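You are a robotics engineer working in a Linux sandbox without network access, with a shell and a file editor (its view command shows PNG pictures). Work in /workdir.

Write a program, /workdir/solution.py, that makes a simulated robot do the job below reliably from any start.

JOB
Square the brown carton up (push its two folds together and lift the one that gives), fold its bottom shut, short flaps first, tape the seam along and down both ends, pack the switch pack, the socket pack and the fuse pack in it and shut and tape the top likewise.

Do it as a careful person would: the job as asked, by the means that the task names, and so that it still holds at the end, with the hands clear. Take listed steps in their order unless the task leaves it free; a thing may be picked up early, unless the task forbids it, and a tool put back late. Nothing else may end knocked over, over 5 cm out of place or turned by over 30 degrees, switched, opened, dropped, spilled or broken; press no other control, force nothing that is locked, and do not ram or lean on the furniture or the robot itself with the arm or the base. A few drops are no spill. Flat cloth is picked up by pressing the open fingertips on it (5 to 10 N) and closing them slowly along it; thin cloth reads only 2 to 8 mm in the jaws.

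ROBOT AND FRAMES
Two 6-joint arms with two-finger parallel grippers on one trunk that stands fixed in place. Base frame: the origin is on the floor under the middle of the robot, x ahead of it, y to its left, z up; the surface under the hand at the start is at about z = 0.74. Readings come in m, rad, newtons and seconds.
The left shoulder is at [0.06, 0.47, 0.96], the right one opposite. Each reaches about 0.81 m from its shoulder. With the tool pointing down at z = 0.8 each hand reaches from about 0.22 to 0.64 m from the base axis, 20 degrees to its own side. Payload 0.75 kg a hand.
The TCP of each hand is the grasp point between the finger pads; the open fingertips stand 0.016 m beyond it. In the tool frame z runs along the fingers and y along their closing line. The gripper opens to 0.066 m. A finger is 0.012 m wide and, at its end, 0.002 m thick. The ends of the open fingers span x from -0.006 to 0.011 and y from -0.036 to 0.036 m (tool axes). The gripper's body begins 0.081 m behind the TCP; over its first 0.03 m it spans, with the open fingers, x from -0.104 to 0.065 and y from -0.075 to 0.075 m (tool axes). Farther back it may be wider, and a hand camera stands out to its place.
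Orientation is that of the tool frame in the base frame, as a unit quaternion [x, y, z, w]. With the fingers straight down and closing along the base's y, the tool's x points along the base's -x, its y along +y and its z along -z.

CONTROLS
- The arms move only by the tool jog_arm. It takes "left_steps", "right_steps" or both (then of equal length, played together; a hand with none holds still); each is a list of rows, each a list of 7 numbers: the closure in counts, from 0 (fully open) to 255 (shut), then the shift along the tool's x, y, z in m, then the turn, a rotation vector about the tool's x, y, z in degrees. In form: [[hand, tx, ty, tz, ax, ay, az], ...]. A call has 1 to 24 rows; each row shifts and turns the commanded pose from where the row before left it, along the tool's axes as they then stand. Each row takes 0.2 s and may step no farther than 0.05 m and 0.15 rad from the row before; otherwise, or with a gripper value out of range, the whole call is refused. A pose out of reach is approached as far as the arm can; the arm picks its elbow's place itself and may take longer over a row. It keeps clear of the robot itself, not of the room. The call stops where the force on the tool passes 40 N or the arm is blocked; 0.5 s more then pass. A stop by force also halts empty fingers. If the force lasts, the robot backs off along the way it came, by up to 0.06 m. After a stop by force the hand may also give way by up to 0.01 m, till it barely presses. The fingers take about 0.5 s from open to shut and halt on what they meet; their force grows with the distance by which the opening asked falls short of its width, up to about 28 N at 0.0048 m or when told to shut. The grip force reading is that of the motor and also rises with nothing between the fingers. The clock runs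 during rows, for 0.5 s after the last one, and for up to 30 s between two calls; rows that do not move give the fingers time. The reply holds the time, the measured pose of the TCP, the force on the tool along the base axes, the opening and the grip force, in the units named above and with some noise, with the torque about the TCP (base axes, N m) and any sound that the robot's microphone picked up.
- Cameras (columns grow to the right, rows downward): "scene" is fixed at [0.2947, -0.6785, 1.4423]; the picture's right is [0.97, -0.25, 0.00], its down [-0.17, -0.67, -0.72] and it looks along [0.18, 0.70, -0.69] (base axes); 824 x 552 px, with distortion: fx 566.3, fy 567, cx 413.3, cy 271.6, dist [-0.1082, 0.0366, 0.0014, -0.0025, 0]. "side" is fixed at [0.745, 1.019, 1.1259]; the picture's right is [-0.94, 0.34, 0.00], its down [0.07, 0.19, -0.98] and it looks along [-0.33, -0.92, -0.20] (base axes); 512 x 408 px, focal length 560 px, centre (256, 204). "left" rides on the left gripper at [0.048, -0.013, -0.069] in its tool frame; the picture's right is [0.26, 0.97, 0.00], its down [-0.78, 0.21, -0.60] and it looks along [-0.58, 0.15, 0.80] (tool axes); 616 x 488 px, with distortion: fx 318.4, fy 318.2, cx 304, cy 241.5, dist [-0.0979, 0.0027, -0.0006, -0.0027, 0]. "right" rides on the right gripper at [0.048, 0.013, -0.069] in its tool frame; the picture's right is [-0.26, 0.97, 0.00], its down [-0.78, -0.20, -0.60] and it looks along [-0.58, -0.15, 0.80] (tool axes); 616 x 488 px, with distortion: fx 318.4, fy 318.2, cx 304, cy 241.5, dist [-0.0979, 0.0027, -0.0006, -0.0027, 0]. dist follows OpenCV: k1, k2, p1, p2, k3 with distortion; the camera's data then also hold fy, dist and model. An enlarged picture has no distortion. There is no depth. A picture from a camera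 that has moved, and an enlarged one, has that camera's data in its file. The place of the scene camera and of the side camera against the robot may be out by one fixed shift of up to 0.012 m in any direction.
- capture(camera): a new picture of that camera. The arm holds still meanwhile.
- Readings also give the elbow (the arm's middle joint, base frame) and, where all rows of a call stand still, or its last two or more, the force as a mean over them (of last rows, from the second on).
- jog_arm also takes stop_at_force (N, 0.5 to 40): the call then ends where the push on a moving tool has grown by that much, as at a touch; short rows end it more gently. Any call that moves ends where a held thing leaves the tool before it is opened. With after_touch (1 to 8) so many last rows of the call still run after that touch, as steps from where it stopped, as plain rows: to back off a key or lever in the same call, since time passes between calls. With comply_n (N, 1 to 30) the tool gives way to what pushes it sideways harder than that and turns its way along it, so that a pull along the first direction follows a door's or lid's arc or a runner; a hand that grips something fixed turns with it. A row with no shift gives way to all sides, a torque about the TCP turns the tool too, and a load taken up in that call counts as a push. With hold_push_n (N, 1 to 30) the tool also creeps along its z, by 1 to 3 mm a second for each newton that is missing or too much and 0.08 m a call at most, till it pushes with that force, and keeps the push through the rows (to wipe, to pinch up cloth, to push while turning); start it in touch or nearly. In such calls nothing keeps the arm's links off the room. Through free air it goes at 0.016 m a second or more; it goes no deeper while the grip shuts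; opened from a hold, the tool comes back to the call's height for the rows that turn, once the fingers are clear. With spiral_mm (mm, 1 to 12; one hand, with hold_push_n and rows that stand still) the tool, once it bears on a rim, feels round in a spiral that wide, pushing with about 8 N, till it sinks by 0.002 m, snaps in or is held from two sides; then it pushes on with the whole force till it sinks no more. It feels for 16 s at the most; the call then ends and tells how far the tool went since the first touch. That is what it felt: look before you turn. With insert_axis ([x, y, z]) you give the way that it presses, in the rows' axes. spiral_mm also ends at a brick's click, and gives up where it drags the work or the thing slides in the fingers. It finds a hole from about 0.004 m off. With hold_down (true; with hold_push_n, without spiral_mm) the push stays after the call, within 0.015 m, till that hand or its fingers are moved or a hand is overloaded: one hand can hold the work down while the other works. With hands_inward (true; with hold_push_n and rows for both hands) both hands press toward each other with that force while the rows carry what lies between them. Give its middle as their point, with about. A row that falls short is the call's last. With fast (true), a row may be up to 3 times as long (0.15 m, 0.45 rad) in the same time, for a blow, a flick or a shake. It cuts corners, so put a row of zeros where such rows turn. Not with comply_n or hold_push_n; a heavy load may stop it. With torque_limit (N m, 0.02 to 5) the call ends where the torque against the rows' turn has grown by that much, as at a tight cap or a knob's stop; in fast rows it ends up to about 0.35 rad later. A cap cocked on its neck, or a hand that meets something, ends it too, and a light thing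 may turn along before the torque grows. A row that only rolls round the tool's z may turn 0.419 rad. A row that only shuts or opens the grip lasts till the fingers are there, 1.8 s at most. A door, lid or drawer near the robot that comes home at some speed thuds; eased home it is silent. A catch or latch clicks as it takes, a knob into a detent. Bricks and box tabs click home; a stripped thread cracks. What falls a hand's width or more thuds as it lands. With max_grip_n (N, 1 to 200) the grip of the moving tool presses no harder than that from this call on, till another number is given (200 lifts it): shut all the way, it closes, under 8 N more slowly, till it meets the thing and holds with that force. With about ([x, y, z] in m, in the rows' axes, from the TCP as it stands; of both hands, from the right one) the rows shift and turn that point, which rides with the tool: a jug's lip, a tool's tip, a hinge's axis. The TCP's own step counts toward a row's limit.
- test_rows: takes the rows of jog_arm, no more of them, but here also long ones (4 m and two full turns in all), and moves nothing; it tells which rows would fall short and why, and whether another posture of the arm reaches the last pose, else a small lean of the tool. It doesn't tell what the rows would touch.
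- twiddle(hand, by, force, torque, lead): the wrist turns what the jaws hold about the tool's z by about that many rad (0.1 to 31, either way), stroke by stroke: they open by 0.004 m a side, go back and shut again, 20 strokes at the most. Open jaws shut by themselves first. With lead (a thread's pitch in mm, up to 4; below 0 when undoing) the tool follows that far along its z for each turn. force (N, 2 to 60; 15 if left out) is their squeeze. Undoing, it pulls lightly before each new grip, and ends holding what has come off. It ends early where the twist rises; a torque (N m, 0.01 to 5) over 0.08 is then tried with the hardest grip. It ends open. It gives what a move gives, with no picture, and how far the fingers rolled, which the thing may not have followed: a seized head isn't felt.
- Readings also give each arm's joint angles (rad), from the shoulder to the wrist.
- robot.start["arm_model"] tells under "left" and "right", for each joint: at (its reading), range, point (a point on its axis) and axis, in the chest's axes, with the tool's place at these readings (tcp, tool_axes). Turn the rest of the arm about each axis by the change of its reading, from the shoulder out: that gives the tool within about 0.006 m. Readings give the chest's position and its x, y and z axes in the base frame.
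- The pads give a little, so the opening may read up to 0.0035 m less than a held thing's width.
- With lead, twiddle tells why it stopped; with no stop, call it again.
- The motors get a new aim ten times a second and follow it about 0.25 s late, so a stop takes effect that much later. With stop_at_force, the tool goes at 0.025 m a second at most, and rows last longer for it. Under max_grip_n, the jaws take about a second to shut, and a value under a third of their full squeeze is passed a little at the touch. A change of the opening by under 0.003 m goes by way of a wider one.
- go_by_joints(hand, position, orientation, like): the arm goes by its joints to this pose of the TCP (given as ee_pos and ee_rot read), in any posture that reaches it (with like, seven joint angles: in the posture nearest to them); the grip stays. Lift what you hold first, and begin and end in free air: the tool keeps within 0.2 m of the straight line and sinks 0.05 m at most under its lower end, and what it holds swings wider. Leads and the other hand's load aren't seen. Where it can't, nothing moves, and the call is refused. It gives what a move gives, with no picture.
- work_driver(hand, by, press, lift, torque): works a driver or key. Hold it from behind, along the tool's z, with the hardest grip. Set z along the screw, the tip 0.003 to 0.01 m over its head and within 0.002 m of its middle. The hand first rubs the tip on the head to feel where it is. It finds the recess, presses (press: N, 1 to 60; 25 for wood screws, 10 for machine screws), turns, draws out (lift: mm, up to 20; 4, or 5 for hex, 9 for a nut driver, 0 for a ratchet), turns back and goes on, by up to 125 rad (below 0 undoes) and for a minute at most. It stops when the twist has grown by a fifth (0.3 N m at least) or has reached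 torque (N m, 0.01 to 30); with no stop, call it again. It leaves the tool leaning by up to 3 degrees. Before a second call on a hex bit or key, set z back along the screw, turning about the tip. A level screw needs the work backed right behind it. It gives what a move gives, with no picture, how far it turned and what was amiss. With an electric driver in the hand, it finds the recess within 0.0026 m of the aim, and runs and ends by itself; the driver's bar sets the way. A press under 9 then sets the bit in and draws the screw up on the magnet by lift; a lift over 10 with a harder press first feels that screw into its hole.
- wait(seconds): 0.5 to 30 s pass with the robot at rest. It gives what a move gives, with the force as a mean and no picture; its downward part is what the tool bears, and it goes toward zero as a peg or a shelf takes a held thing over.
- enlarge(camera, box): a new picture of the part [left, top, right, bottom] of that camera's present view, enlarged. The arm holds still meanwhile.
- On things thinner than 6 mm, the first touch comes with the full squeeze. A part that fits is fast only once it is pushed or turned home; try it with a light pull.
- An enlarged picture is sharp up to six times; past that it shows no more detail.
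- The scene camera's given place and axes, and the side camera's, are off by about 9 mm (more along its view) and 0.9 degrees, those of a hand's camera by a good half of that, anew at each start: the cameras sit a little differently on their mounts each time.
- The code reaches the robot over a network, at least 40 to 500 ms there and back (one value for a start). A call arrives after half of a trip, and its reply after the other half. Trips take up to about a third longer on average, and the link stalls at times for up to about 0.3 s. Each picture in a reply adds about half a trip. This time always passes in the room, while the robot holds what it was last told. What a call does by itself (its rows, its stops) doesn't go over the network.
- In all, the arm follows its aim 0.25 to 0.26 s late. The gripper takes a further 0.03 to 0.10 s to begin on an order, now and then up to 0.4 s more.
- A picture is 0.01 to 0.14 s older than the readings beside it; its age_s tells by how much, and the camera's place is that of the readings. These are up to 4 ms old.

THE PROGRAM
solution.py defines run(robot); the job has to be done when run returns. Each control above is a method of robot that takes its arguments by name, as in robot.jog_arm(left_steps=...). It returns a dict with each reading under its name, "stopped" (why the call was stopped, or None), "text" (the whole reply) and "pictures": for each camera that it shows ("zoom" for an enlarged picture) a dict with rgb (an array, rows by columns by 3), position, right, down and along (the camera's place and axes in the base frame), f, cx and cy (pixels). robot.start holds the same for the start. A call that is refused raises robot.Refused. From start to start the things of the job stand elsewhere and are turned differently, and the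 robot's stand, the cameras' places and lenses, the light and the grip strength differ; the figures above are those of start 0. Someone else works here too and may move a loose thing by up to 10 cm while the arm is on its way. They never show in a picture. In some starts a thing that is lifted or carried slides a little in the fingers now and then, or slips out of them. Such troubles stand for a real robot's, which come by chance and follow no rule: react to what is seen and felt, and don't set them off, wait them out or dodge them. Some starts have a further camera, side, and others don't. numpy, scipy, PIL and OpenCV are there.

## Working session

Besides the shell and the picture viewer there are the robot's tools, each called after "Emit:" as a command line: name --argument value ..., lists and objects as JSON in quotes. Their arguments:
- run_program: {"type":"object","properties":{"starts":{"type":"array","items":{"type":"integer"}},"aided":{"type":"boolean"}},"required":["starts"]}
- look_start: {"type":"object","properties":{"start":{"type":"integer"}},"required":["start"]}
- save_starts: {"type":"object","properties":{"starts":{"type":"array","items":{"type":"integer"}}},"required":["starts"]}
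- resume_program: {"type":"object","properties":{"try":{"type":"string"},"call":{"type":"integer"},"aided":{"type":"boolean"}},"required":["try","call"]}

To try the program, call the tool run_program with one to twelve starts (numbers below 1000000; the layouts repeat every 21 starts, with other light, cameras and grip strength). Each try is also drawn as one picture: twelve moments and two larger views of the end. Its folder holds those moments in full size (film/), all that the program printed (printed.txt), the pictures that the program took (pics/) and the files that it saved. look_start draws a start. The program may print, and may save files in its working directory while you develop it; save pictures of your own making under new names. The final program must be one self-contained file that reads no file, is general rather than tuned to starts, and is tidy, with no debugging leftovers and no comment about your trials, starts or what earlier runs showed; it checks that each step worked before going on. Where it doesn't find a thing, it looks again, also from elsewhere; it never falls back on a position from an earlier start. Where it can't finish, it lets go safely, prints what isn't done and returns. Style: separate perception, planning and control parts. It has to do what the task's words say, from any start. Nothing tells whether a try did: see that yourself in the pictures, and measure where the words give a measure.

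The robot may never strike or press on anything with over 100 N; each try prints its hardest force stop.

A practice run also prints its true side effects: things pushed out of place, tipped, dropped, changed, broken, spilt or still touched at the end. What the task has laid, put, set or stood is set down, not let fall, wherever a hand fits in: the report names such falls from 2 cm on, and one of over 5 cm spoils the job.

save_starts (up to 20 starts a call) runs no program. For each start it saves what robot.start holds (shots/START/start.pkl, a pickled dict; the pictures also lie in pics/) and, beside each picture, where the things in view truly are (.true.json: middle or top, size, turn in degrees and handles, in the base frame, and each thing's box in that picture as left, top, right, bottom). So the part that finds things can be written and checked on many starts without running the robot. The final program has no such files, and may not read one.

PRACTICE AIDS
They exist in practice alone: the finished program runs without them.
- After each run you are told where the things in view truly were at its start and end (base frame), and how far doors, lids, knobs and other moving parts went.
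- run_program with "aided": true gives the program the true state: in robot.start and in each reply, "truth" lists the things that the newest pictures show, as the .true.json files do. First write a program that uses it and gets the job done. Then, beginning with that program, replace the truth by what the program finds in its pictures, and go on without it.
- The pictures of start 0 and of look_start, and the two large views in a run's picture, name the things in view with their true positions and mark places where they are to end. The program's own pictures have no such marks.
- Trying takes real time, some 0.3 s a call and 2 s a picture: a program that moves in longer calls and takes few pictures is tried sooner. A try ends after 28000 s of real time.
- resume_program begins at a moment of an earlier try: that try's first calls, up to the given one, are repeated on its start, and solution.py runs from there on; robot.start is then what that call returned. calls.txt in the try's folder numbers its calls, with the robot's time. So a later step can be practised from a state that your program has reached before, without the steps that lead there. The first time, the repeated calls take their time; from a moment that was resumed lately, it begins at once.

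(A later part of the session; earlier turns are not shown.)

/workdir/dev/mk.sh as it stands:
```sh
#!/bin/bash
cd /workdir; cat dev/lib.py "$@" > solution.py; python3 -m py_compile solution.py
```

View /workdir/v/a.png

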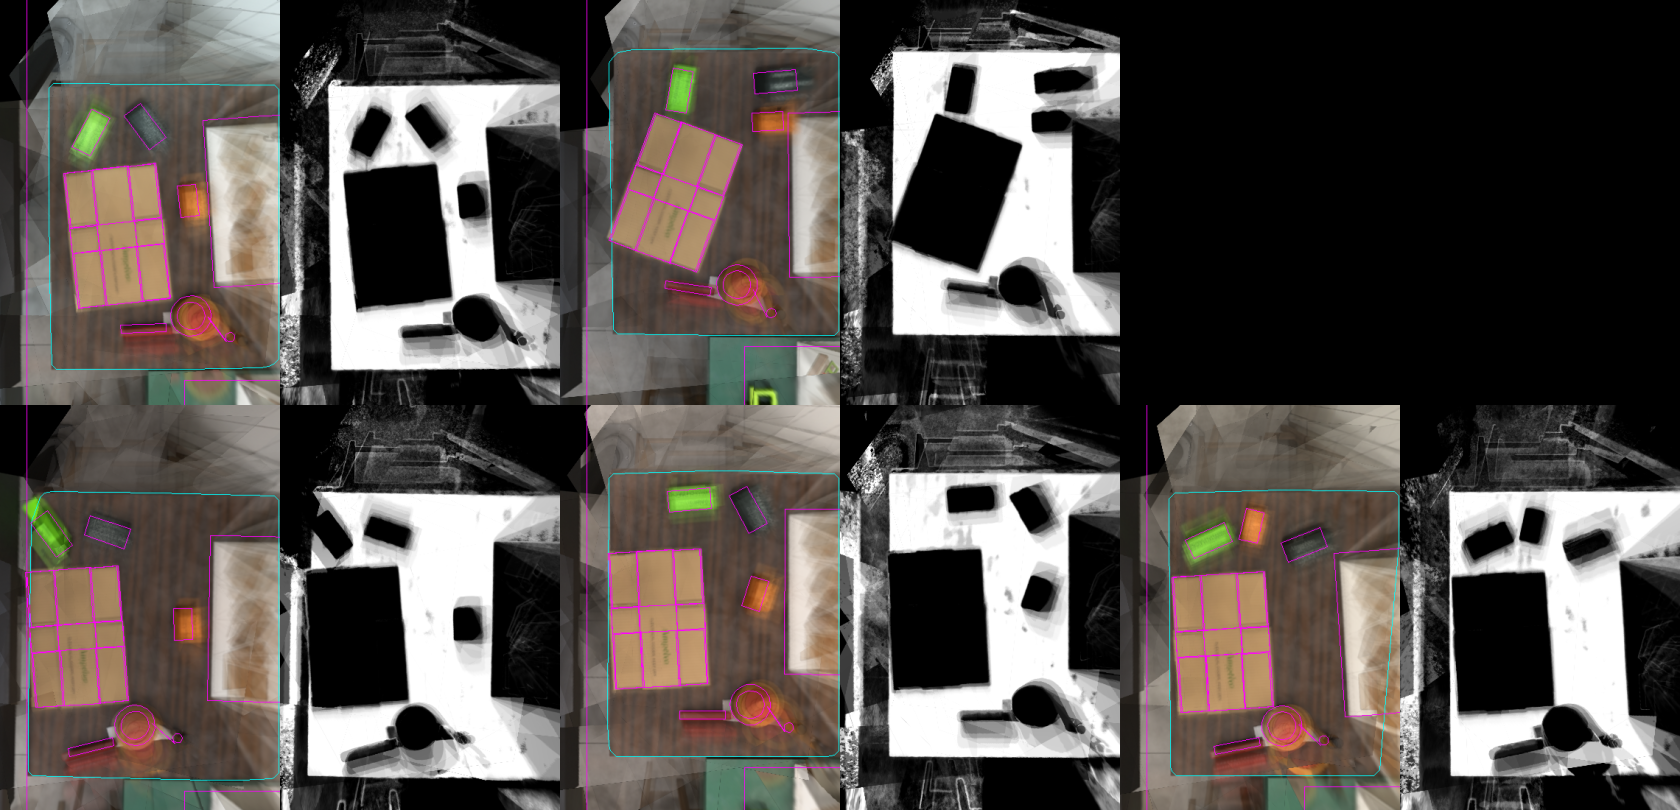

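```bash
cd /workdir; wc -l src/*.py; cat src/mk.sh; cat src/p1_geometry.py src/p2_things.py
```

```text
  292 src/p1_geometry.py
  156 src/p2_things.py
  128 src/p3_control.py
  220 src/p4_planning.py
  173 src/p5_views.py
  171 src/p6_fitting.py
  117 src/p7_eyes.py
 1257 total
#!/bin/sh
# mk.sh [dev files...]: build solution.py from the parts, with optional development files appended
cd /workdir && cat src/p[1-9]_*.py "$@" > solution.py && python3 -m py_compile solution.py
"""Square up a flat carton, fold and tape its bottom, pack three packs, fold and tape its top.

Parts: geometry, models of the robot and the things, control, planning, perception, the job.
Lengths are in metres; angles in degrees, except joint angles, which are in radians.
"""
import itertools
import math
from dataclasses import dataclass, field, replace

import cv2
import numpy as np
from scipy import ndimage
from scipy.optimize import least_squares
from scipy.spatial.transform import Rotation


class Failure(Exception):
    """A step could not be done."""


# ======================================================================================
# Geometry
# ======================================================================================

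X, Y, Z = np.eye(3)


def vec(*values):
    return np.array(values, float)


def unit(v):
    v = np.asarray(v, float)
    return v / np.linalg.norm(v, axis=-1, keepdims=True)


def cos(degrees):
    return np.cos(np.radians(degrees))


def sin(degrees):
    return np.sin(np.radians(degrees))


def wrap(degrees, period=360):
    return (degrees + period / 2) % period - period / 2


def heading(degrees):
    return vec(cos(degrees), sin(degrees), 0)


def from_rotvec(v):
    return Rotation.from_rotvec(v).as_matrix()


def to_rotvec(matrix):
    return Rotation.from_matrix(matrix).as_rotvec()


def turn(axis, degrees):
    return from_rotvec(np.asarray(axis, float) * math.radians(degrees))


def axis_turns(axis, radians):
    """Rotation matrices about the coordinate axis of that index, one for each angle."""
    radians = np.asarray(radians, float)
    i, j = (axis + 1) % 3, (axis + 2) % 3
    out = np.zeros(radians.shape + (3, 3))
    out[..., axis, axis] = 1
    out[..., i, i] = out[..., j, j] = np.cos(radians)
    out[..., j, i] = np.sin(radians)
    out[..., i, j] = -np.sin(radians)
    return out


def frame(z, y):
    """Axes with this z, and with y as near to the given direction as it can be."""
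    z = unit(z)
    y = unit(y - z * (y @ z))
    return np.column_stack([np.cross(y, z), y, z])


def pointing(*slants):
    """The downward direction, slanted by so many degrees toward each given direction."""
    return unit(-Z + sum(direction * math.tan(math.radians(angle)) for direction, angle in slants))


def interpolate(poses, step=0.02, angle=0.1):
    """Positions and rotations along straight moves through the poses, the first one included."""
    points, rotations = [poses[0][0][None]], [poses[0][1][None]]
    for (p0, r0), (p1, r1) in zip(poses, poses[1:]):
        twist = to_rotvec(r0.T @ r1)
        count = max(1, math.ceil(max(np.linalg.norm(p1 - p0) / step, np.linalg.norm(twist) / angle) - 1e-6))
        share = np.arange(1, count + 1)[:, None] / count
        points.append(p0 + (p1 - p0) * share)
        rotations.append(r0 @ from_rotvec(twist * share))
    return np.concatenate(points), np.concatenate(rotations)


CUBE = np.array(list(itertools.product((-1.0, 1.0), repeat=3)))


@dataclass
class Box:
    name: str
    centre: np.ndarray
    axes: np.ndarray
    half: np.ndarray

    def corners(self):
        return self.centre + (CUBE * self.half) @ self.axes.T

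    def edges(self, spacing):
        """Points on the edges, as shares of the half sizes, and the edges' directions there."""
        points, directions = [], []
        for axis, direction in enumerate(np.eye(3)):
            count = int(2 * self.half[axis] / spacing)
            for corner in CUBE[CUBE[:, axis] < 0]:
                points += [corner + (2 * k + 1) / count * direction for k in range(count)]
            directions += [direction] * 4 * count
        return np.array(points), np.array(directions)

    def core(self):
        """Half sizes of a box that lies just inside."""
        return self.half - 0.0004

    def hides(self, points, eye):
        start = (points - self.centre) @ self.axes
        way = (eye - self.centre) @ self.axes - start + 1e-9
        near, far = (-self.core() - start) / way, (self.core() - start) / way
        enter, leave = np.minimum(near, far).max(-1), np.maximum(near, far).min(-1)
        return (enter < leave) & (leave > 0) & (enter < 1)

    def distance(self, points):
        """Signed distance of points from the surface."""
        over = np.abs((points - self.centre) @ self.axes) - self.half
        return np.linalg.norm(np.maximum(over, 0), axis=-1) + np.minimum(over.max(-1), 0)

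    def placed(self, origin, axes):
        return type(self)(self.name, origin + axes @ self.centre, axes @ self.axes, self.half)

    def grown(self, margin):
        return replace(self, half=self.half + margin)


class Drum(Box):
    """The cylinder about z that fills a box."""

    def corners(self):
        return self.centre + (self.edges(self.half[0] / 3)[0] * self.half) @ self.axes.T

    def edges(self, spacing):
        angles = np.linspace(0, 360, int(2 * math.pi * self.half[0] / spacing), endpoint=False)
        rim = np.column_stack([cos(angles), sin(angles), 0 * angles])
        return np.vstack([rim - Z, rim + Z]), np.tile(np.cross(Z, rim), (2, 1))

    def core(self):
        return self.half * vec(0.78, 0.78, 1) - 0.0004

    def distance(self, points):
        local = (points - self.centre) @ self.axes
        over = np.stack([np.hypot(local[..., 0], local[..., 1]), np.abs(local[..., 2])], -1) - self.half[1:]
        return np.linalg.norm(np.maximum(over, 0), axis=-1) + np.minimum(over.max(-1), 0)


def block(name, low, high):
    low, high = vec(*low), vec(*high)
    return Box(name, (low + high) / 2, np.eye(3), np.abs(high - low) / 2)


# ======================================================================================
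# Model of the robot
# ======================================================================================

HANDS = ("left", "right")
OPEN = 0.066
TIP = vec(0.002, 0, 0.016)                       # middle of the fingertips, from the TCP
UPPER_ARM, FOREARM, HAND = math.hypot(0.3, 0.06), 0.3, 0.2
ELBOW_BEND = math.atan2(0.06, 0.3)
JOINT_RANGE = np.array([[-3.054, 3.054], [-1.815, 1.2217], [0.035, 3.107],
                        [-3.054, 3.054], [-1.8326, 2.199], [-3.054, 3.054]])
PLATFORM = block("platform", (-0.4, -0.75, 0.6), (0.172, 0.75, 0.832))

# Spheres (x, y, z, radius) in the tool's frame; a finger's y counts from its pad.
FINGER_SPHERES = np.array([[0.002, 0.002, 0.010, 0.007], [0.002, 0.003, -0.003, 0.009],
                           [0.000, 0.005, -0.020, 0.013], [0.000, 0.006, -0.040, 0.018],
                           [0.000, 0.006, -0.064, 0.024]])
BODY_SPHERES = np.array([[0, -0.052, -0.098, 0.022], [0, 0.052, -0.098, 0.022],
                         [0, -0.018, -0.102, 0.027], [0, 0.018, -0.102, 0.027],
                         [0, 0, -0.135, 0.038], [0, 0, -0.17, 0.036], [0, 0, -0.205, 0.04],
                         [-0.048, 0, -0.135, 0.02], [-0.084, 0, -0.129, 0.03],
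                         [0.053, 0.014, -0.082, 0.016], [0.036, 0.01, -0.105, 0.014]])
FINGERS = 2 * len(FINGER_SPHERES)                # the first spheres of an arm are its fingers


class Arm:
    """Kinematics of one arm. Joint angles are as read; offsets and seat make poses true."""

    def __init__(self, hand):
        self.hand = hand
        self.mirror = -1 if hand == "left" else 1
        self.shoulder = vec(0.06, -0.47 * self.mirror, 0.96)
        self.offsets = np.zeros(6)
        self.seat = (np.zeros(3), np.eye(3))     # shift and turn of the whole arm on the trunk
        self.camera = None                       # (position, axes) in the tool's frame
        self.load = (0.0, np.zeros(3))           # mass held, and its centre in the tool's frame
        self.held = np.zeros((0, 4))             # spheres of what is held, in the tool's frame

    def chain(self, q):
        """Elbow, wrist and the frames after joints 1, 3, 4 and 6."""
        base = axis_turns(2, self.mirror * q[..., 0])
        elbow = self.shoulder + UPPER_ARM * (base @ axis_turns(1, q[..., 1] + ELBOW_BEND))[..., 2]
        fore = base @ axis_turns(1, q[..., 1] + q[..., 2])
        rolled = fore @ axis_turns(2, self.mirror * q[..., 3])
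        tool = rolled @ axis_turns(1, q[..., 4]) @ axis_turns(2, self.mirror * q[..., 5])
        return elbow, elbow + FOREARM * fore[..., 2], base, fore, rolled, tool

    def read_pose(self, q):
        """The TCP's pose as the robot reckons it."""
        _, wrist, *_, tool = self.chain(q)
        return wrist + HAND * tool[..., 2], tool

    def seated(self, points):
        return self.shoulder + self.seat[0] + (points - self.shoulder) @ self.seat[1].T

    def pose(self, q, at=TIP):
        """The true pose of the fingertips, or of another point of the tool."""
        point, tool = self.read_pose(q + self.offsets)
        return self.seated(point + tool @ at), self.seat[1] @ tool

    def read_joints(self, point, tool, flipped):
        """Inverse of read_pose; NaN where the pose is out of reach."""
        reach = point - HAND * tool[..., 2] - self.shoulder
        azimuth = np.arctan2(reach[..., 1], reach[..., 0])
        cosine = ((reach ** 2).sum(-1) - UPPER_ARM ** 2 - FOREARM ** 2) / (2 * UPPER_ARM * FOREARM)
        bend = np.arccos(np.where(np.abs(cosine) < 1, cosine, np.nan))
        lift = (np.arctan2(np.hypot(reach[..., 0], reach[..., 1]), reach[..., 2])
                - np.arctan2(FOREARM * np.sin(bend), UPPER_ARM + FOREARM * cosine))
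        rest = np.swapaxes(axis_turns(2, azimuth) @ axis_turns(1, lift + bend), -1, -2) @ tool
        sign = np.where(flipped, -1, 1)
        return np.stack([self.mirror * azimuth, lift - ELBOW_BEND, bend + ELBOW_BEND,
                         self.mirror * np.arctan2(sign * rest[..., 1, 2], sign * rest[..., 0, 2]),
                         sign * np.arccos(np.clip(rest[..., 2, 2], -1, 1)),
                         self.mirror * np.arctan2(sign * rest[..., 2, 1], -sign * rest[..., 2, 0])], -1)

    def joints(self, point, tool, flipped):
        """Inverse of pose."""
        point, tool = self.shoulder + (point - self.shoulder - self.seat[0]) @ self.seat[1], self.seat[1].T @ tool
        return wrap(self.read_joints(point - tool @ TIP, tool, flipped) - self.offsets, 2 * math.pi)

    def gravity(self, q):
        """Torque that gravity puts on each joint."""
        elbow, wrist, base, fore, rolled, tool = self.chain(q)
        axes = [self.mirror * Z, base[:, 1], base[:, 1], self.mirror * fore[:, 2], rolled[:, 1],
                self.mirror * tool[:, 2]]
        pivots = [self.shoulder, self.shoulder, elbow, wrist, wrist, wrist]
        masses = [(1, 0.8, self.shoulder + 0.68 * (elbow - self.shoulder)),
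                  (2, 0.32, elbow + 0.35 * (wrist - elbow)), (3, 0.41, elbow + 0.85 * (wrist - elbow)),
                  (4, 0.12, wrist + 0.04 * tool[:, 2]), (5, 0.6, wrist + tool @ vec(-0.01, 0, 0.1)),
                  (5, self.load[0], wrist + tool @ (HAND * Z + self.load[1]))]
        moments = [sum(mass * (centre - pivot) for link, mass, centre in masses if link >= j)
                   for j, pivot in enumerate(pivots)]
        return 9.81 * (np.cross(Z, np.array(moments)) * np.array(axes)).sum(1)

    def spheres(self, q, opening=OPEN):
        """Centres and radii of spheres that cover fingers, hand, forearm, upper arm and load."""
        elbow, wrist, *_, tool = self.chain(q + self.offsets)
        finger = FINGER_SPHERES + vec(0, opening / 2, 0, 0)
        local = np.vstack([finger, finger * vec(1, -1, 1, 1), BODY_SPHERES * vec(1, self.mirror, 1, 1), self.held])
        hand = (wrist + HAND * tool[..., 2])[..., None, :] + local[:, :3] @ np.swapaxes(tool, -1, -2)
        share = np.linspace(0, 0.84, 6)[:, None]
        fore = elbow[..., None, :] + (wrist - elbow)[..., None, :] * share
        upper = elbow[..., None, :] + (self.shoulder - elbow)[..., None, :] * share[1:5]
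        radii = np.r_[local[:, 3], 0.06, 0.04, 0.035, 0.05, 0.05, 0.035, [0.04] * 4]
        return self.seated(np.concatenate([hand, fore, upper], -2)), radii

    def within_reach(self, point, tool, reach=0.578):
        """The tool, leant about its fingertips toward the shoulder as far as reach demands."""
        home = self.shoulder + self.seat[0] - point
        for _ in range(90):
            if np.linalg.norm(home + (HAND + TIP[2]) * tool[:, 2]) <= reach:
                break
            tool = turn(unit(np.cross(-tool[:, 2], home)), 0.6) @ tool
        return tool


def joint_margin(q):
    """How far each posture is from joint limits and from the wrist's and elbow's dead points."""
    margin = np.minimum(q - JOINT_RANGE[:, 0], JOINT_RANGE[:, 1] - q).min(-1)
    margin = np.minimum(margin, np.minimum(np.abs(q[..., 4]) - 0.1, q[..., 2] - 0.5))
    return np.nan_to_num(margin, nan=-1.0)


# ======================================================================================
# Models of the things
# ======================================================================================

TABLE = 0.74
BOARD = 0.0035
HALF_LENGTH, HALF_WIDTH = 0.1118, 0.0768         # to the middle of the walls' board
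SHORT_HINGE, LONG_HINGE = 0.0475, 0.051          # from the middle of the walls
FLAP = 0.075
SHUT = LONG_HINGE + BOARD / 2
OPEN_FLAPS, SHUT_FLAPS = (0.0,) * 4, (90.0,) * 4


@dataclass(frozen=True)
class Carton:
    """The carton is a tube with four flaps at either mouth.

    u runs along its long walls, `axis` through the tube and w across. The `upper` mouth is the
    one that `axis` points to: on top when the carton stands, its bottom when it lies. Flaps are
    listed as -u, +u (the short ones), -w, +w; 0 is straight, 90 shut, below 0 splayed.
    `corner` is the angle between the walls: about 2 when flat, 90 when square.
    """
    x: float
    y: float
    yaw: float
    lying: bool = True
    corner: float = 2.0
    upper: tuple = OPEN_FLAPS
    lower: tuple = OPEN_FLAPS

    @property
    def axes(self):
        u = heading(self.yaw)
        axis = np.cross(u, Z) if self.lying else Z
        return np.column_stack([u, np.cross(axis, u), axis])

    @property
    def rise(self):
        """Half the distance between the long walls."""
        return (HALF_WIDTH - BOARD / 2) * sin(self.corner) + BOARD / 2

    @property
    def centre(self):
        if self.lying:
            return vec(self.x, self.y, TABLE + self.rise + BOARD / 2)
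        return vec(self.x, self.y, TABLE + max(SHUT, LONG_HINGE + FLAP * cos(self.lower[2])))

    def at(self, along, across, height):
        return self.centre + self.axes @ vec(along, across, height)

    def wall(self, side):
        """Middle, inward normal, hinge height and half length of a wall, in the carton's axes."""
        sign = 1 if side % 2 else -1
        c, s = cos(self.corner), sin(self.corner)
        if side < 2:
            return sign * vec(0.11 + s * BOARD / 2, -c * BOARD / 2, 0), -sign * vec(s, -c, 0), SHORT_HINGE, 0.075
        return sign * vec(0.075 * c, self.rise, 0), -sign * Y, LONG_HINGE, 0.11

    def hinge(self, side):
        """Middle of an upper flap's hinge, and its wall's inward normal."""
        middle, inward, height, _ = self.wall(side)
        return self.centre + self.axes @ (middle + height * Z), self.axes @ inward

    def boxes(self):
        out = []
        for side in range(4):
            middle, inward, height, length = self.wall(side)
            edge = np.cross(Z, inward)
            out.append(Box(f"carton wall {side}", middle, np.column_stack([inward, edge, Z]),
                           vec(BOARD / 2, length, height)))
            for mouth, sign, angles in (("upper", 1, self.upper), ("lower", -1, self.lower)):
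                tilt = angles[side]
                along = sign * cos(tilt) * Z + sin(tilt) * inward
                out.append(Box(f"carton {mouth} flap {side}", middle + sign * height * Z + along * FLAP / 2,
                               np.column_stack([np.cross(edge, along), edge, along]),
                               vec(BOARD / 2, length - 0.001, FLAP / 2)))
        centre, axes = self.centre, self.axes
        return [box.placed(centre, axes) for box in out]


PACK_SIZES = {"switch pack": (0.115, 0.056, 0.034), "socket pack": (0.115, 0.056, 0.038),
              "fuse pack": (0.085, 0.05, 0.034)}


@dataclass(frozen=True)
class Pack:
    name: str
    x: float
    y: float
    yaw: float
    size: tuple
    foot: float = TABLE

    @property
    def centre(self):
        return vec(self.x, self.y, self.foot + self.size[2] / 2)

    @property
    def axes(self):
        return turn(Z, self.yaw)

    def boxes(self):
        return [Box(self.name, self.centre, self.axes, vec(*self.size) / 2)]


# The tape gun's frame: origin in the middle of the handle, x toward the nose, z up when it lies.
GUN_HEIGHT = 0.029
ROLL, ROLL_RADIUS = vec(0.132, 0.029, 0), 0.055
ROLLER, ROLLER_RADIUS = vec(0.236, -0.0325, 0), 0.0125
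TAPE_WIDTH = 0.048
GUN_MASS, GUN_BALANCE = 0.55, vec(0.12, 0, 0)
GUN_PARTS = [block("gun handle", (-0.06, -0.011, -0.016), (0.064, 0.011, 0.016)),
             Drum("gun roll", ROLL, np.eye(3), vec(ROLL_RADIUS, ROLL_RADIUS, TAPE_WIDTH / 2)),
             Drum("gun hub", ROLL, np.eye(3), vec(0.038, 0.038, TAPE_WIDTH / 2 + 0.0005)),
             Box("gun tape", vec(0.2015, -0.0105, 0), turn(Z, -55), vec(0.041, 0.0005, TAPE_WIDTH / 2)),
             Drum("gun roller", ROLLER, np.eye(3), vec(ROLLER_RADIUS, ROLLER_RADIUS, 0.026))]
GUN_SPHERES = np.array([[-0.045, 0, 0, 0.02], [0, 0, 0, 0.02], [*ROLLER, 0.029], [0.2, -0.01, 0, 0.029]]
                       + [[*(ROLL + 0.03 * heading(a)), 0.029] for a in range(0, 360, 60)])
# Fingertip pose in the gun's frame. The hand slants so that the handle's end bears on the palm.
GUN_GRIP_AXES = turn(Y, -46) @ np.diag([1.0, -1.0, -1.0])
GUN_GRIP = vec(0.0455, 0, 0.003) + GUN_GRIP_AXES @ TIP


@dataclass(frozen=True)
class Gun:
    x: float
    y: float
    yaw: float

    @property
    def centre(self):
        return vec(self.x, self.y, TABLE + GUN_HEIGHT)

    @property
    def axes(self):
        return turn(Z, self.yaw)

    def boxes(self):
        return [box.placed(self.centre, self.axes) for box in GUN_PARTS]


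@dataclass
class Scene:
    """What is known to stand on the table."""
    carton: Carton = None
    gun: Gun = None
    packs: dict = field(default_factory=dict)
    fixtures: list = field(default_factory=list)
    table: np.ndarray = None                     # outline of the table top

    def boxes(self, without=()):
        things = [thing for thing in (self.carton, self.gun, *self.packs.values()) if thing is not None]
        boxes = [box for thing in things for box in thing.boxes()] + self.fixtures + [PLATFORM]
        return [box for box in boxes if not box.name.startswith(tuple(without))]
```

```bash
cd /workdir; cat src/p3_control.py src/p4_planning.py
```

```text
# ======================================================================================
# Control
# ======================================================================================

FRICTION_LAG = vec(0.0045, 0.011, 0.009, 0.003, 0.003, 0.005)    # rad that each joint trails its aim
SAG = vec(0, -0.0026, -0.003, -0.014, -0.014, 0)                 # rad for each N m of gravity
ROWS_PER_CALL = 24


class Control:
    """Plays joint paths as jog rows, with the joints' friction and sag fed forward."""

    def __init__(self, robot):
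        self.robot = robot
        self.arms = {hand: Arm(hand) for hand in HANDS}
        self.reading = robot.start
        self.sounds = []
        self.aim, self.command, self.trend = {}, {}, {}
        self.opening = {hand: OPEN for hand in HANDS}
        self.adrift = set(HANDS)                 # hands whose commanded pose is not known exactly
        for hand in HANDS:
            self.take_over(hand)

    def note(self, reply):
        if "left_ee_pos" in reply:
            self.reading = reply
        for line in reply.get("text", "").splitlines():
            if "heard:" in line:
                self.sounds += [sound.strip() for sound in line.split("heard:")[1].split(",")]
        return reply

    def measured(self, hand):
        """Joint angles now; they are worked out from the tool's pose, which is read more finely."""
        read = np.delete(self.reading[hand + "_joint angles"], 2)
        tool = Rotation.from_quat(self.reading[hand + "_ee_rot"]).as_matrix()
        fine = self.arms[hand].read_joints(np.array(self.reading[hand + "_ee_pos"]), tool, read[4] < 0)
        return fine if np.abs(fine - read).max() < 0.015 else read

    def take_over(self, hand):
        """Go on from where the hand is."""
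        self.aim[hand] = self.measured(hand)
        self.command[hand] = self.arms[hand].read_pose(self.aim[hand])
        self.trend[hand] = np.zeros(6)

    def pose(self, hand):
        return self.arms[hand].pose(self.measured(hand))

    def aimed(self, hand):
        return self.arms[hand].pose(self.aim[hand])

    def shortfall(self, hand):
        """From the fingertips to where they are told to be."""
        return self.aimed(hand)[0] - self.pose(hand)[0]

    def force(self, hand):
        return np.array(self.reading[hand + "_contact_force"])

    def width(self, hand):
        return self.reading[hand + "_grip_width"]

    def feed_forward(self, hand, q, trend):
        arm = self.arms[hand]
        ahead = q + FRICTION_LAG * trend + SAG * arm.gravity(q)
        return arm.read_pose(np.clip(ahead, JOINT_RANGE[:, 0] + 0.002, JOINT_RANGE[:, 1] - 0.002))

    def rows(self, hand, path):
        """Jog rows for a joint path, each with the state that it leaves."""
        closure = round(255 * (1 - self.opening[hand] / OPEN))
        last, trend, (point, tool) = self.aim[hand], self.trend[hand], self.command[hand]
        out = []
        for q in path:
            trend = np.clip(trend + (q - last) / 0.0007, -1, 1)
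            last = q
            goal, goal_tool = self.feed_forward(hand, q, trend)
            shift, twist = tool.T @ (goal - point), to_rotvec(tool.T @ goal_tool)
            shift *= min(1, 0.049 / max(np.linalg.norm(shift), 1e-9))
            twist *= min(1, 0.149 / max(np.linalg.norm(twist), 1e-9))
            point, tool = point + tool @ shift, tool @ from_rotvec(twist)
            out.append(([closure, *shift.tolist(), *np.degrees(twist).tolist()], (q, trend, (point, tool))))
        return out

    def play(self, paths, hold=0, **options):
        """Play the hands' joint paths together. Returns why the move was stopped, or None."""
        count = max(len(path) for path in paths.values()) + hold
        rows = {hand: self.rows(hand, [*path, *[path[-1]] * (count - len(path))]) for hand, path in paths.items()}
        for first in range(0, count, ROWS_PER_CALL):
            parts = {hand: own[first:first + ROWS_PER_CALL] for hand, own in rows.items()}
            steps = {hand + "_steps": [row for row, _ in part] for hand, part in parts.items()}
            reply = self.note(self.robot.jog_arm(**steps, **options))
            if reply["stopped"]:
                for hand in HANDS:
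                    self.take_over(hand)
                self.adrift = set(HANDS)
                return reply["stopped"]
            for hand, part in parts.items():
                self.aim[hand], self.trend[hand], self.command[hand] = part[-1][1]
        if "hold_push_n" in options:
            self.adrift |= set(paths)
        return None

    def settle(self, hand, tolerance=0.004):
        """In free air: put the hand on its aim by its joints if it has come to rest off it."""
        q = self.aim[hand]
        askew = np.linalg.norm(to_rotvec(self.pose(hand)[1].T @ self.aimed(hand)[1]))
        if hand not in self.adrift and np.linalg.norm(self.shortfall(hand)) < tolerance and askew < 0.025:
            return
        trend = np.clip((q - self.measured(hand)) / 0.003, -1, 1)
        point, tool = self.feed_forward(hand, q, trend)
        try:
            self.note(self.robot.go_by_joints(hand=hand, position=point.tolist(), like=np.insert(q, 2, 0).tolist(),
                                              orientation=Rotation.from_matrix(tool).as_quat().tolist()))
        except self.robot.Refused:
            self.take_over(hand)
            return
        self.command[hand], self.trend[hand] = (point, tool), trend
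        self.adrift.discard(hand)

    def grip(self, hand, opening, **options):
        self.opening[hand] = opening
        return self.play({hand: [self.aim[hand]]}, **options)

    def wait(self, seconds):
        self.note(self.robot.wait(seconds=seconds))

    def capture(self, hand):
        return self.note(self.robot.capture(camera=hand))["pictures"][hand]


# ======================================================================================
# Planning: paths
# ======================================================================================

def other(hand):
    return HANDS[1 - HANDS.index(hand)]


@dataclass
class Plan:
    """One way to do a move with one hand: its stages are lists of fingertip poses."""
    stages: list
    cost: float = 0.0
    label: object = None
    path: np.ndarray = None
    room: float = -1.0
    score: float = -99.0


class Planner:
    """Finds joint paths that keep the arms within their range and clear of the scene."""

    def __init__(self, control, scene):
        self.control, self.scene, self.arms = control, scene, control.arms
        self.random = np.random.default_rng(0)

    def clearance(self, hand, q, boxes, opening=None, touch=(), partner=None):
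        """Least distance of each posture from the table, the boxes and the other arm.

        Fingers and load may touch what `touch` names; `partner` is the other arm's posture.
        """
        arm = self.arms[hand]
        centres, radii = arm.spheres(np.nan_to_num(q), self.control.opening[hand] if opening is None else opening)
        may_touch = np.arange(len(radii)) < FINGERS
        first = FINGERS + len(BODY_SPHERES)
        may_touch[first:first + len(arm.held)] = True
        gaps = centres[..., 2] - TABLE - radii + ("table" in touch) * may_touch
        for box in boxes:
            gaps = np.minimum(gaps, box.distance(centres) - radii + box.name.startswith(tuple(touch)) * may_touch)
        from_base = np.linalg.norm(centres - (arm.shoulder - 0.05 * Z), axis=-1) - 0.085 - radii
        gaps[..., :-4] = np.minimum(gaps, from_base)[..., :-4]
        if partner is not None:
            others, other_radii = self.arms[other(hand)].spheres(partner, self.control.opening[other(hand)])
            apart = np.linalg.norm(centres[..., :, None, :] - others[..., None, :, :], axis=-1) - other_radii
            gaps = np.minimum(gaps, apart.min(-1) - radii)
        return gaps.min(-1)

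    def rank(self, hand, plans, boxes, opening=None, touch=(), flips=(False, True), room=0.015):
        """The plans that the arm can follow, best first, each with its joint path."""
        arm, out = self.arms[hand], []
        for plan in plans:
            points, tools = interpolate([pose for stage in plan.stages for pose in stage])
            for flipped in flips:
                path = arm.joints(points, tools, flipped)
                margin = min(joint_margin(path).min(), 0.6 - np.abs(np.diff(path, axis=0)).max(initial=0))
                if not margin > 0.015:
                    continue
                gap = self.clearance(hand, path, boxes, opening, touch).min()
                travel = np.abs(path[0] - self.control.aim[hand]).sum()
                score = min(margin / 0.2, 1) + 2 * min(gap / room, 1) - plan.cost - 0.02 * travel
                out.append(replace(plan, path=path, room=gap, score=score))
        return sorted(out, key=lambda plan: -plan.score)

    def pair(self, ranked, least=-0.004):
        """The best plans for both hands, of equally many stages, that keep the hands apart."""
        options = sorted(itertools.product(ranked["left"][:8], ranked["right"][:8]),
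                         key=lambda both: -both[0].score - both[1].score)
        best = None
        for left, right in options:
            if min(left.room, right.room) < least:
                continue
            joints = {}
            for hand, plan in zip(HANDS, (left, right)):
                poses = [pose for stage in plan.stages for pose in stage]
                joints[hand] = self.arms[hand].joints(*map(np.array, zip(*poses)), plan.path[0, 4] < 0)
            apart = self.clearance("left", joints["left"], [], touch=("table",), partner=joints["right"]).min()
            score = left.score + right.score + 2 * min(apart / 0.015, 1)
            if apart > least and (best is None or score > best[0]):
                best = score, {"left": left, "right": right}
        if best is None:
            raise Failure("the hands cannot both reach their places")
        return best[1]

    def along(self, ways, step):
        """Joint paths that take each hand straight through its poses, all in step."""
        ways = {hand: [self.control.aimed(hand), *poses] for hand, poses in ways.items()}
        paths = {hand: [] for hand in ways}
        for k in range(len(next(iter(ways.values()))) - 1):
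            count = max(len(interpolate(way[k:k + 2], step, 0.11)[0]) - 1 for way in ways.values())
            share = np.arange(1, count + 1)[:, None] / count
            for hand, way in ways.items():
                (p0, r0), (p1, r1) = way[k:k + 2]
                paths[hand] += list(self.arms[hand].joints(
                    p0 + (p1 - p0) * share, r0 @ from_rotvec(to_rotvec(r0.T @ r1) * share),
                    self.control.aim[hand][4] < 0))
        for hand, path in paths.items():
            last = self.control.aim[hand]
            for k, q in enumerate(path):             # hold still at a pose that cannot be taken
                usable = np.abs(q - last).max() < 1.0 and np.all(np.abs(q - np.clip(q, *JOINT_RANGE.T)) < 0.1)
                path[k] = last = np.clip(q, *JOINT_RANGE.T) if usable else last
        return paths

    def joint_line(self, hand, postures):
        """Rows along straight joint moves. The wrist bends through straight with all else still."""
        corners = [postures[0]]
        for a, b in zip(postures, postures[1:]):
            if a[4] * b[4] < 0:
                middle = a + (b - a) * a[4] / (a[4] - b[4])
                corners += [np.r_[middle[:4], math.copysign(0.26, end[4]), middle[5]] for end in (a, b)]
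            corners.append(b)
        path = []
        for a, b in zip(corners, corners[1:]):
            points, tools = self.arms[hand].pose(a + (b - a) * np.linspace(0, 1, 9)[:, None])
            twists = np.arccos(np.clip(((tools[1:] * tools[:-1]).sum((1, 2)) - 1) / 2, -1, 1))
            count = math.ceil(max(8 * np.linalg.norm(np.diff(points, axis=0), axis=1).max() / 0.038,
                                  8 * twists.max() / 0.12, np.abs(b - a).max() / 0.15, 1))
            path += list(a + (b - a) * np.arange(1, count + 1)[:, None] / count)

    def transit(self, hand, goal, allowed=None):
        """A path through free air to the posture, or None. `allowed` may rule out postures."""
        arm, start = self.arms[hand], self.control.aim[hand]
        boxes, partner = self.scene.boxes(), self.control.aim[other(hand)]
        ends = self.clearance(hand, np.array([start, goal]), boxes, partner=partner)

        def lifted(q, height):
            point, tool = arm.pose(q)
            point = point + height * Z
            return arm.joints(point, arm.within_reach(point, tool), q[4] < 0)

        def routes():
            yield []
            for up, down in ((0, 0.06), (0.06, 0), (0.06, 0.06), (0.13, 0.06), (0.06, 0.13), (0.14, 0.14)):
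                yield [lifted(q, height) for q, height in ((start, up), (goal, down)) if height]
            for attempt in range(240):
                spread = (0.1 + attempt / 400) * vec(1, 0.7, 0.7, 1.5, 1.2, 1.5)
                vias = [start + (goal - start) * share + spread * self.random.normal(vec(0, -1, 0, 0, 0, 0))
                        for share in ((0.5,), (0.2, 0.8))[attempt % 2]]
                if attempt % 3 == 0:
                    vias = [lifted(start, 0.08), *vias, lifted(goal, 0.08)]
                yield vias

        best = None
        for vias in routes():
            if any(not joint_margin(q) > 0.05 for q in vias):
                continue
            path = self.joint_line(hand, [start, *vias, goal])
            if allowed is not None and not allowed(path):
                continue
            points = arm.pose(path)[0]
            needed = np.minimum.reduce([np.full(len(path), 0.03)] + [
                gap - 0.004 + 0.15 * np.linalg.norm(points - arm.pose(q)[0], axis=1)
                for gap, q in zip(ends, (start, goal))])
            spare = (self.clearance(hand, path, boxes, partner=partner) - needed).min()
            if spare >= 0:
                return path
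            if spare > -0.012 and (best is None or spare > best[0]):
                best = spare, path
        return None if best is None else best[1]


class Mover:
    """Carries out planned moves."""

    def __init__(self, control, planner):
        self.control, self.planner, self.arms = control, planner, control.arms

    def follow(self, ways, step=0.02, hold=0, **options):
        """Move the hands straight through their poses. Returns why they stopped, or None."""
        return self.control.play(self.planner.along(ways, step), hold, **options)

    def shift(self, hand, by, step=0.02, **options):
        point, tool = self.control.aimed(hand)
        return self.follow({hand: [(point + by, tool)]}, step, **options)

    def reach(self, hand, goal, allowed=None, hold=0, settle=True):
        """Bring a hand to a posture through free air, parking the other one if it is in the way."""
        for _ in range(3):
            path = self.planner.transit(hand, goal, allowed)
            if path is None and not len(self.arms[other(hand)].held):
                self.park(other(hand))
                path = self.planner.transit(hand, goal, allowed)
            if path is None:
                break
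            stopped = self.control.play({hand: path}, hold)
            if stopped and "left the tool" in stopped:
                raise Failure(f"the {hand} hand lost what it held")
            if stopped:
                self.shift(hand, 0.03 * Z)
            elif np.abs(self.control.measured(hand) - goal).max() < 0.15:
                if settle or hand in self.control.adrift:
                    self.control.settle(hand)
                return
            else:
                self.control.take_over(hand)
                self.control.adrift.add(hand)
        raise Failure(f"the {hand} hand finds no free way")

    def reach_both(self, goals):
        """Bring both hands to their postures, first the one whose goal the other does not block."""
        def blocked(hand):
            return self.planner.clearance(hand, goals[hand], [], touch=("table",),
                                          partner=self.control.aim[other(hand)]) < 0.03
        order = sorted(HANDS, key=blocked)
        if blocked(order[0]):
            self.park(order[1])
        for hand in order:
            self.reach(hand, goals[hand])
        if np.abs(self.control.aim[order[0]] - goals[order[0]]).max() > 0.05:
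            self.reach(order[0], goals[order[0]])

    def park(self, hand):
        """Take a hand up to its own side, away from the table."""
        now = self.control.aim[hand]
        goal = vec(0.25, -0.35, 1.75, np.clip(now[3], -0.6, 0.6), math.copysign(0.8, now[4]), now[5])
        path = self.planner.transit(hand, goal)
        if path is not None:
            self.control.play({hand: path})
```

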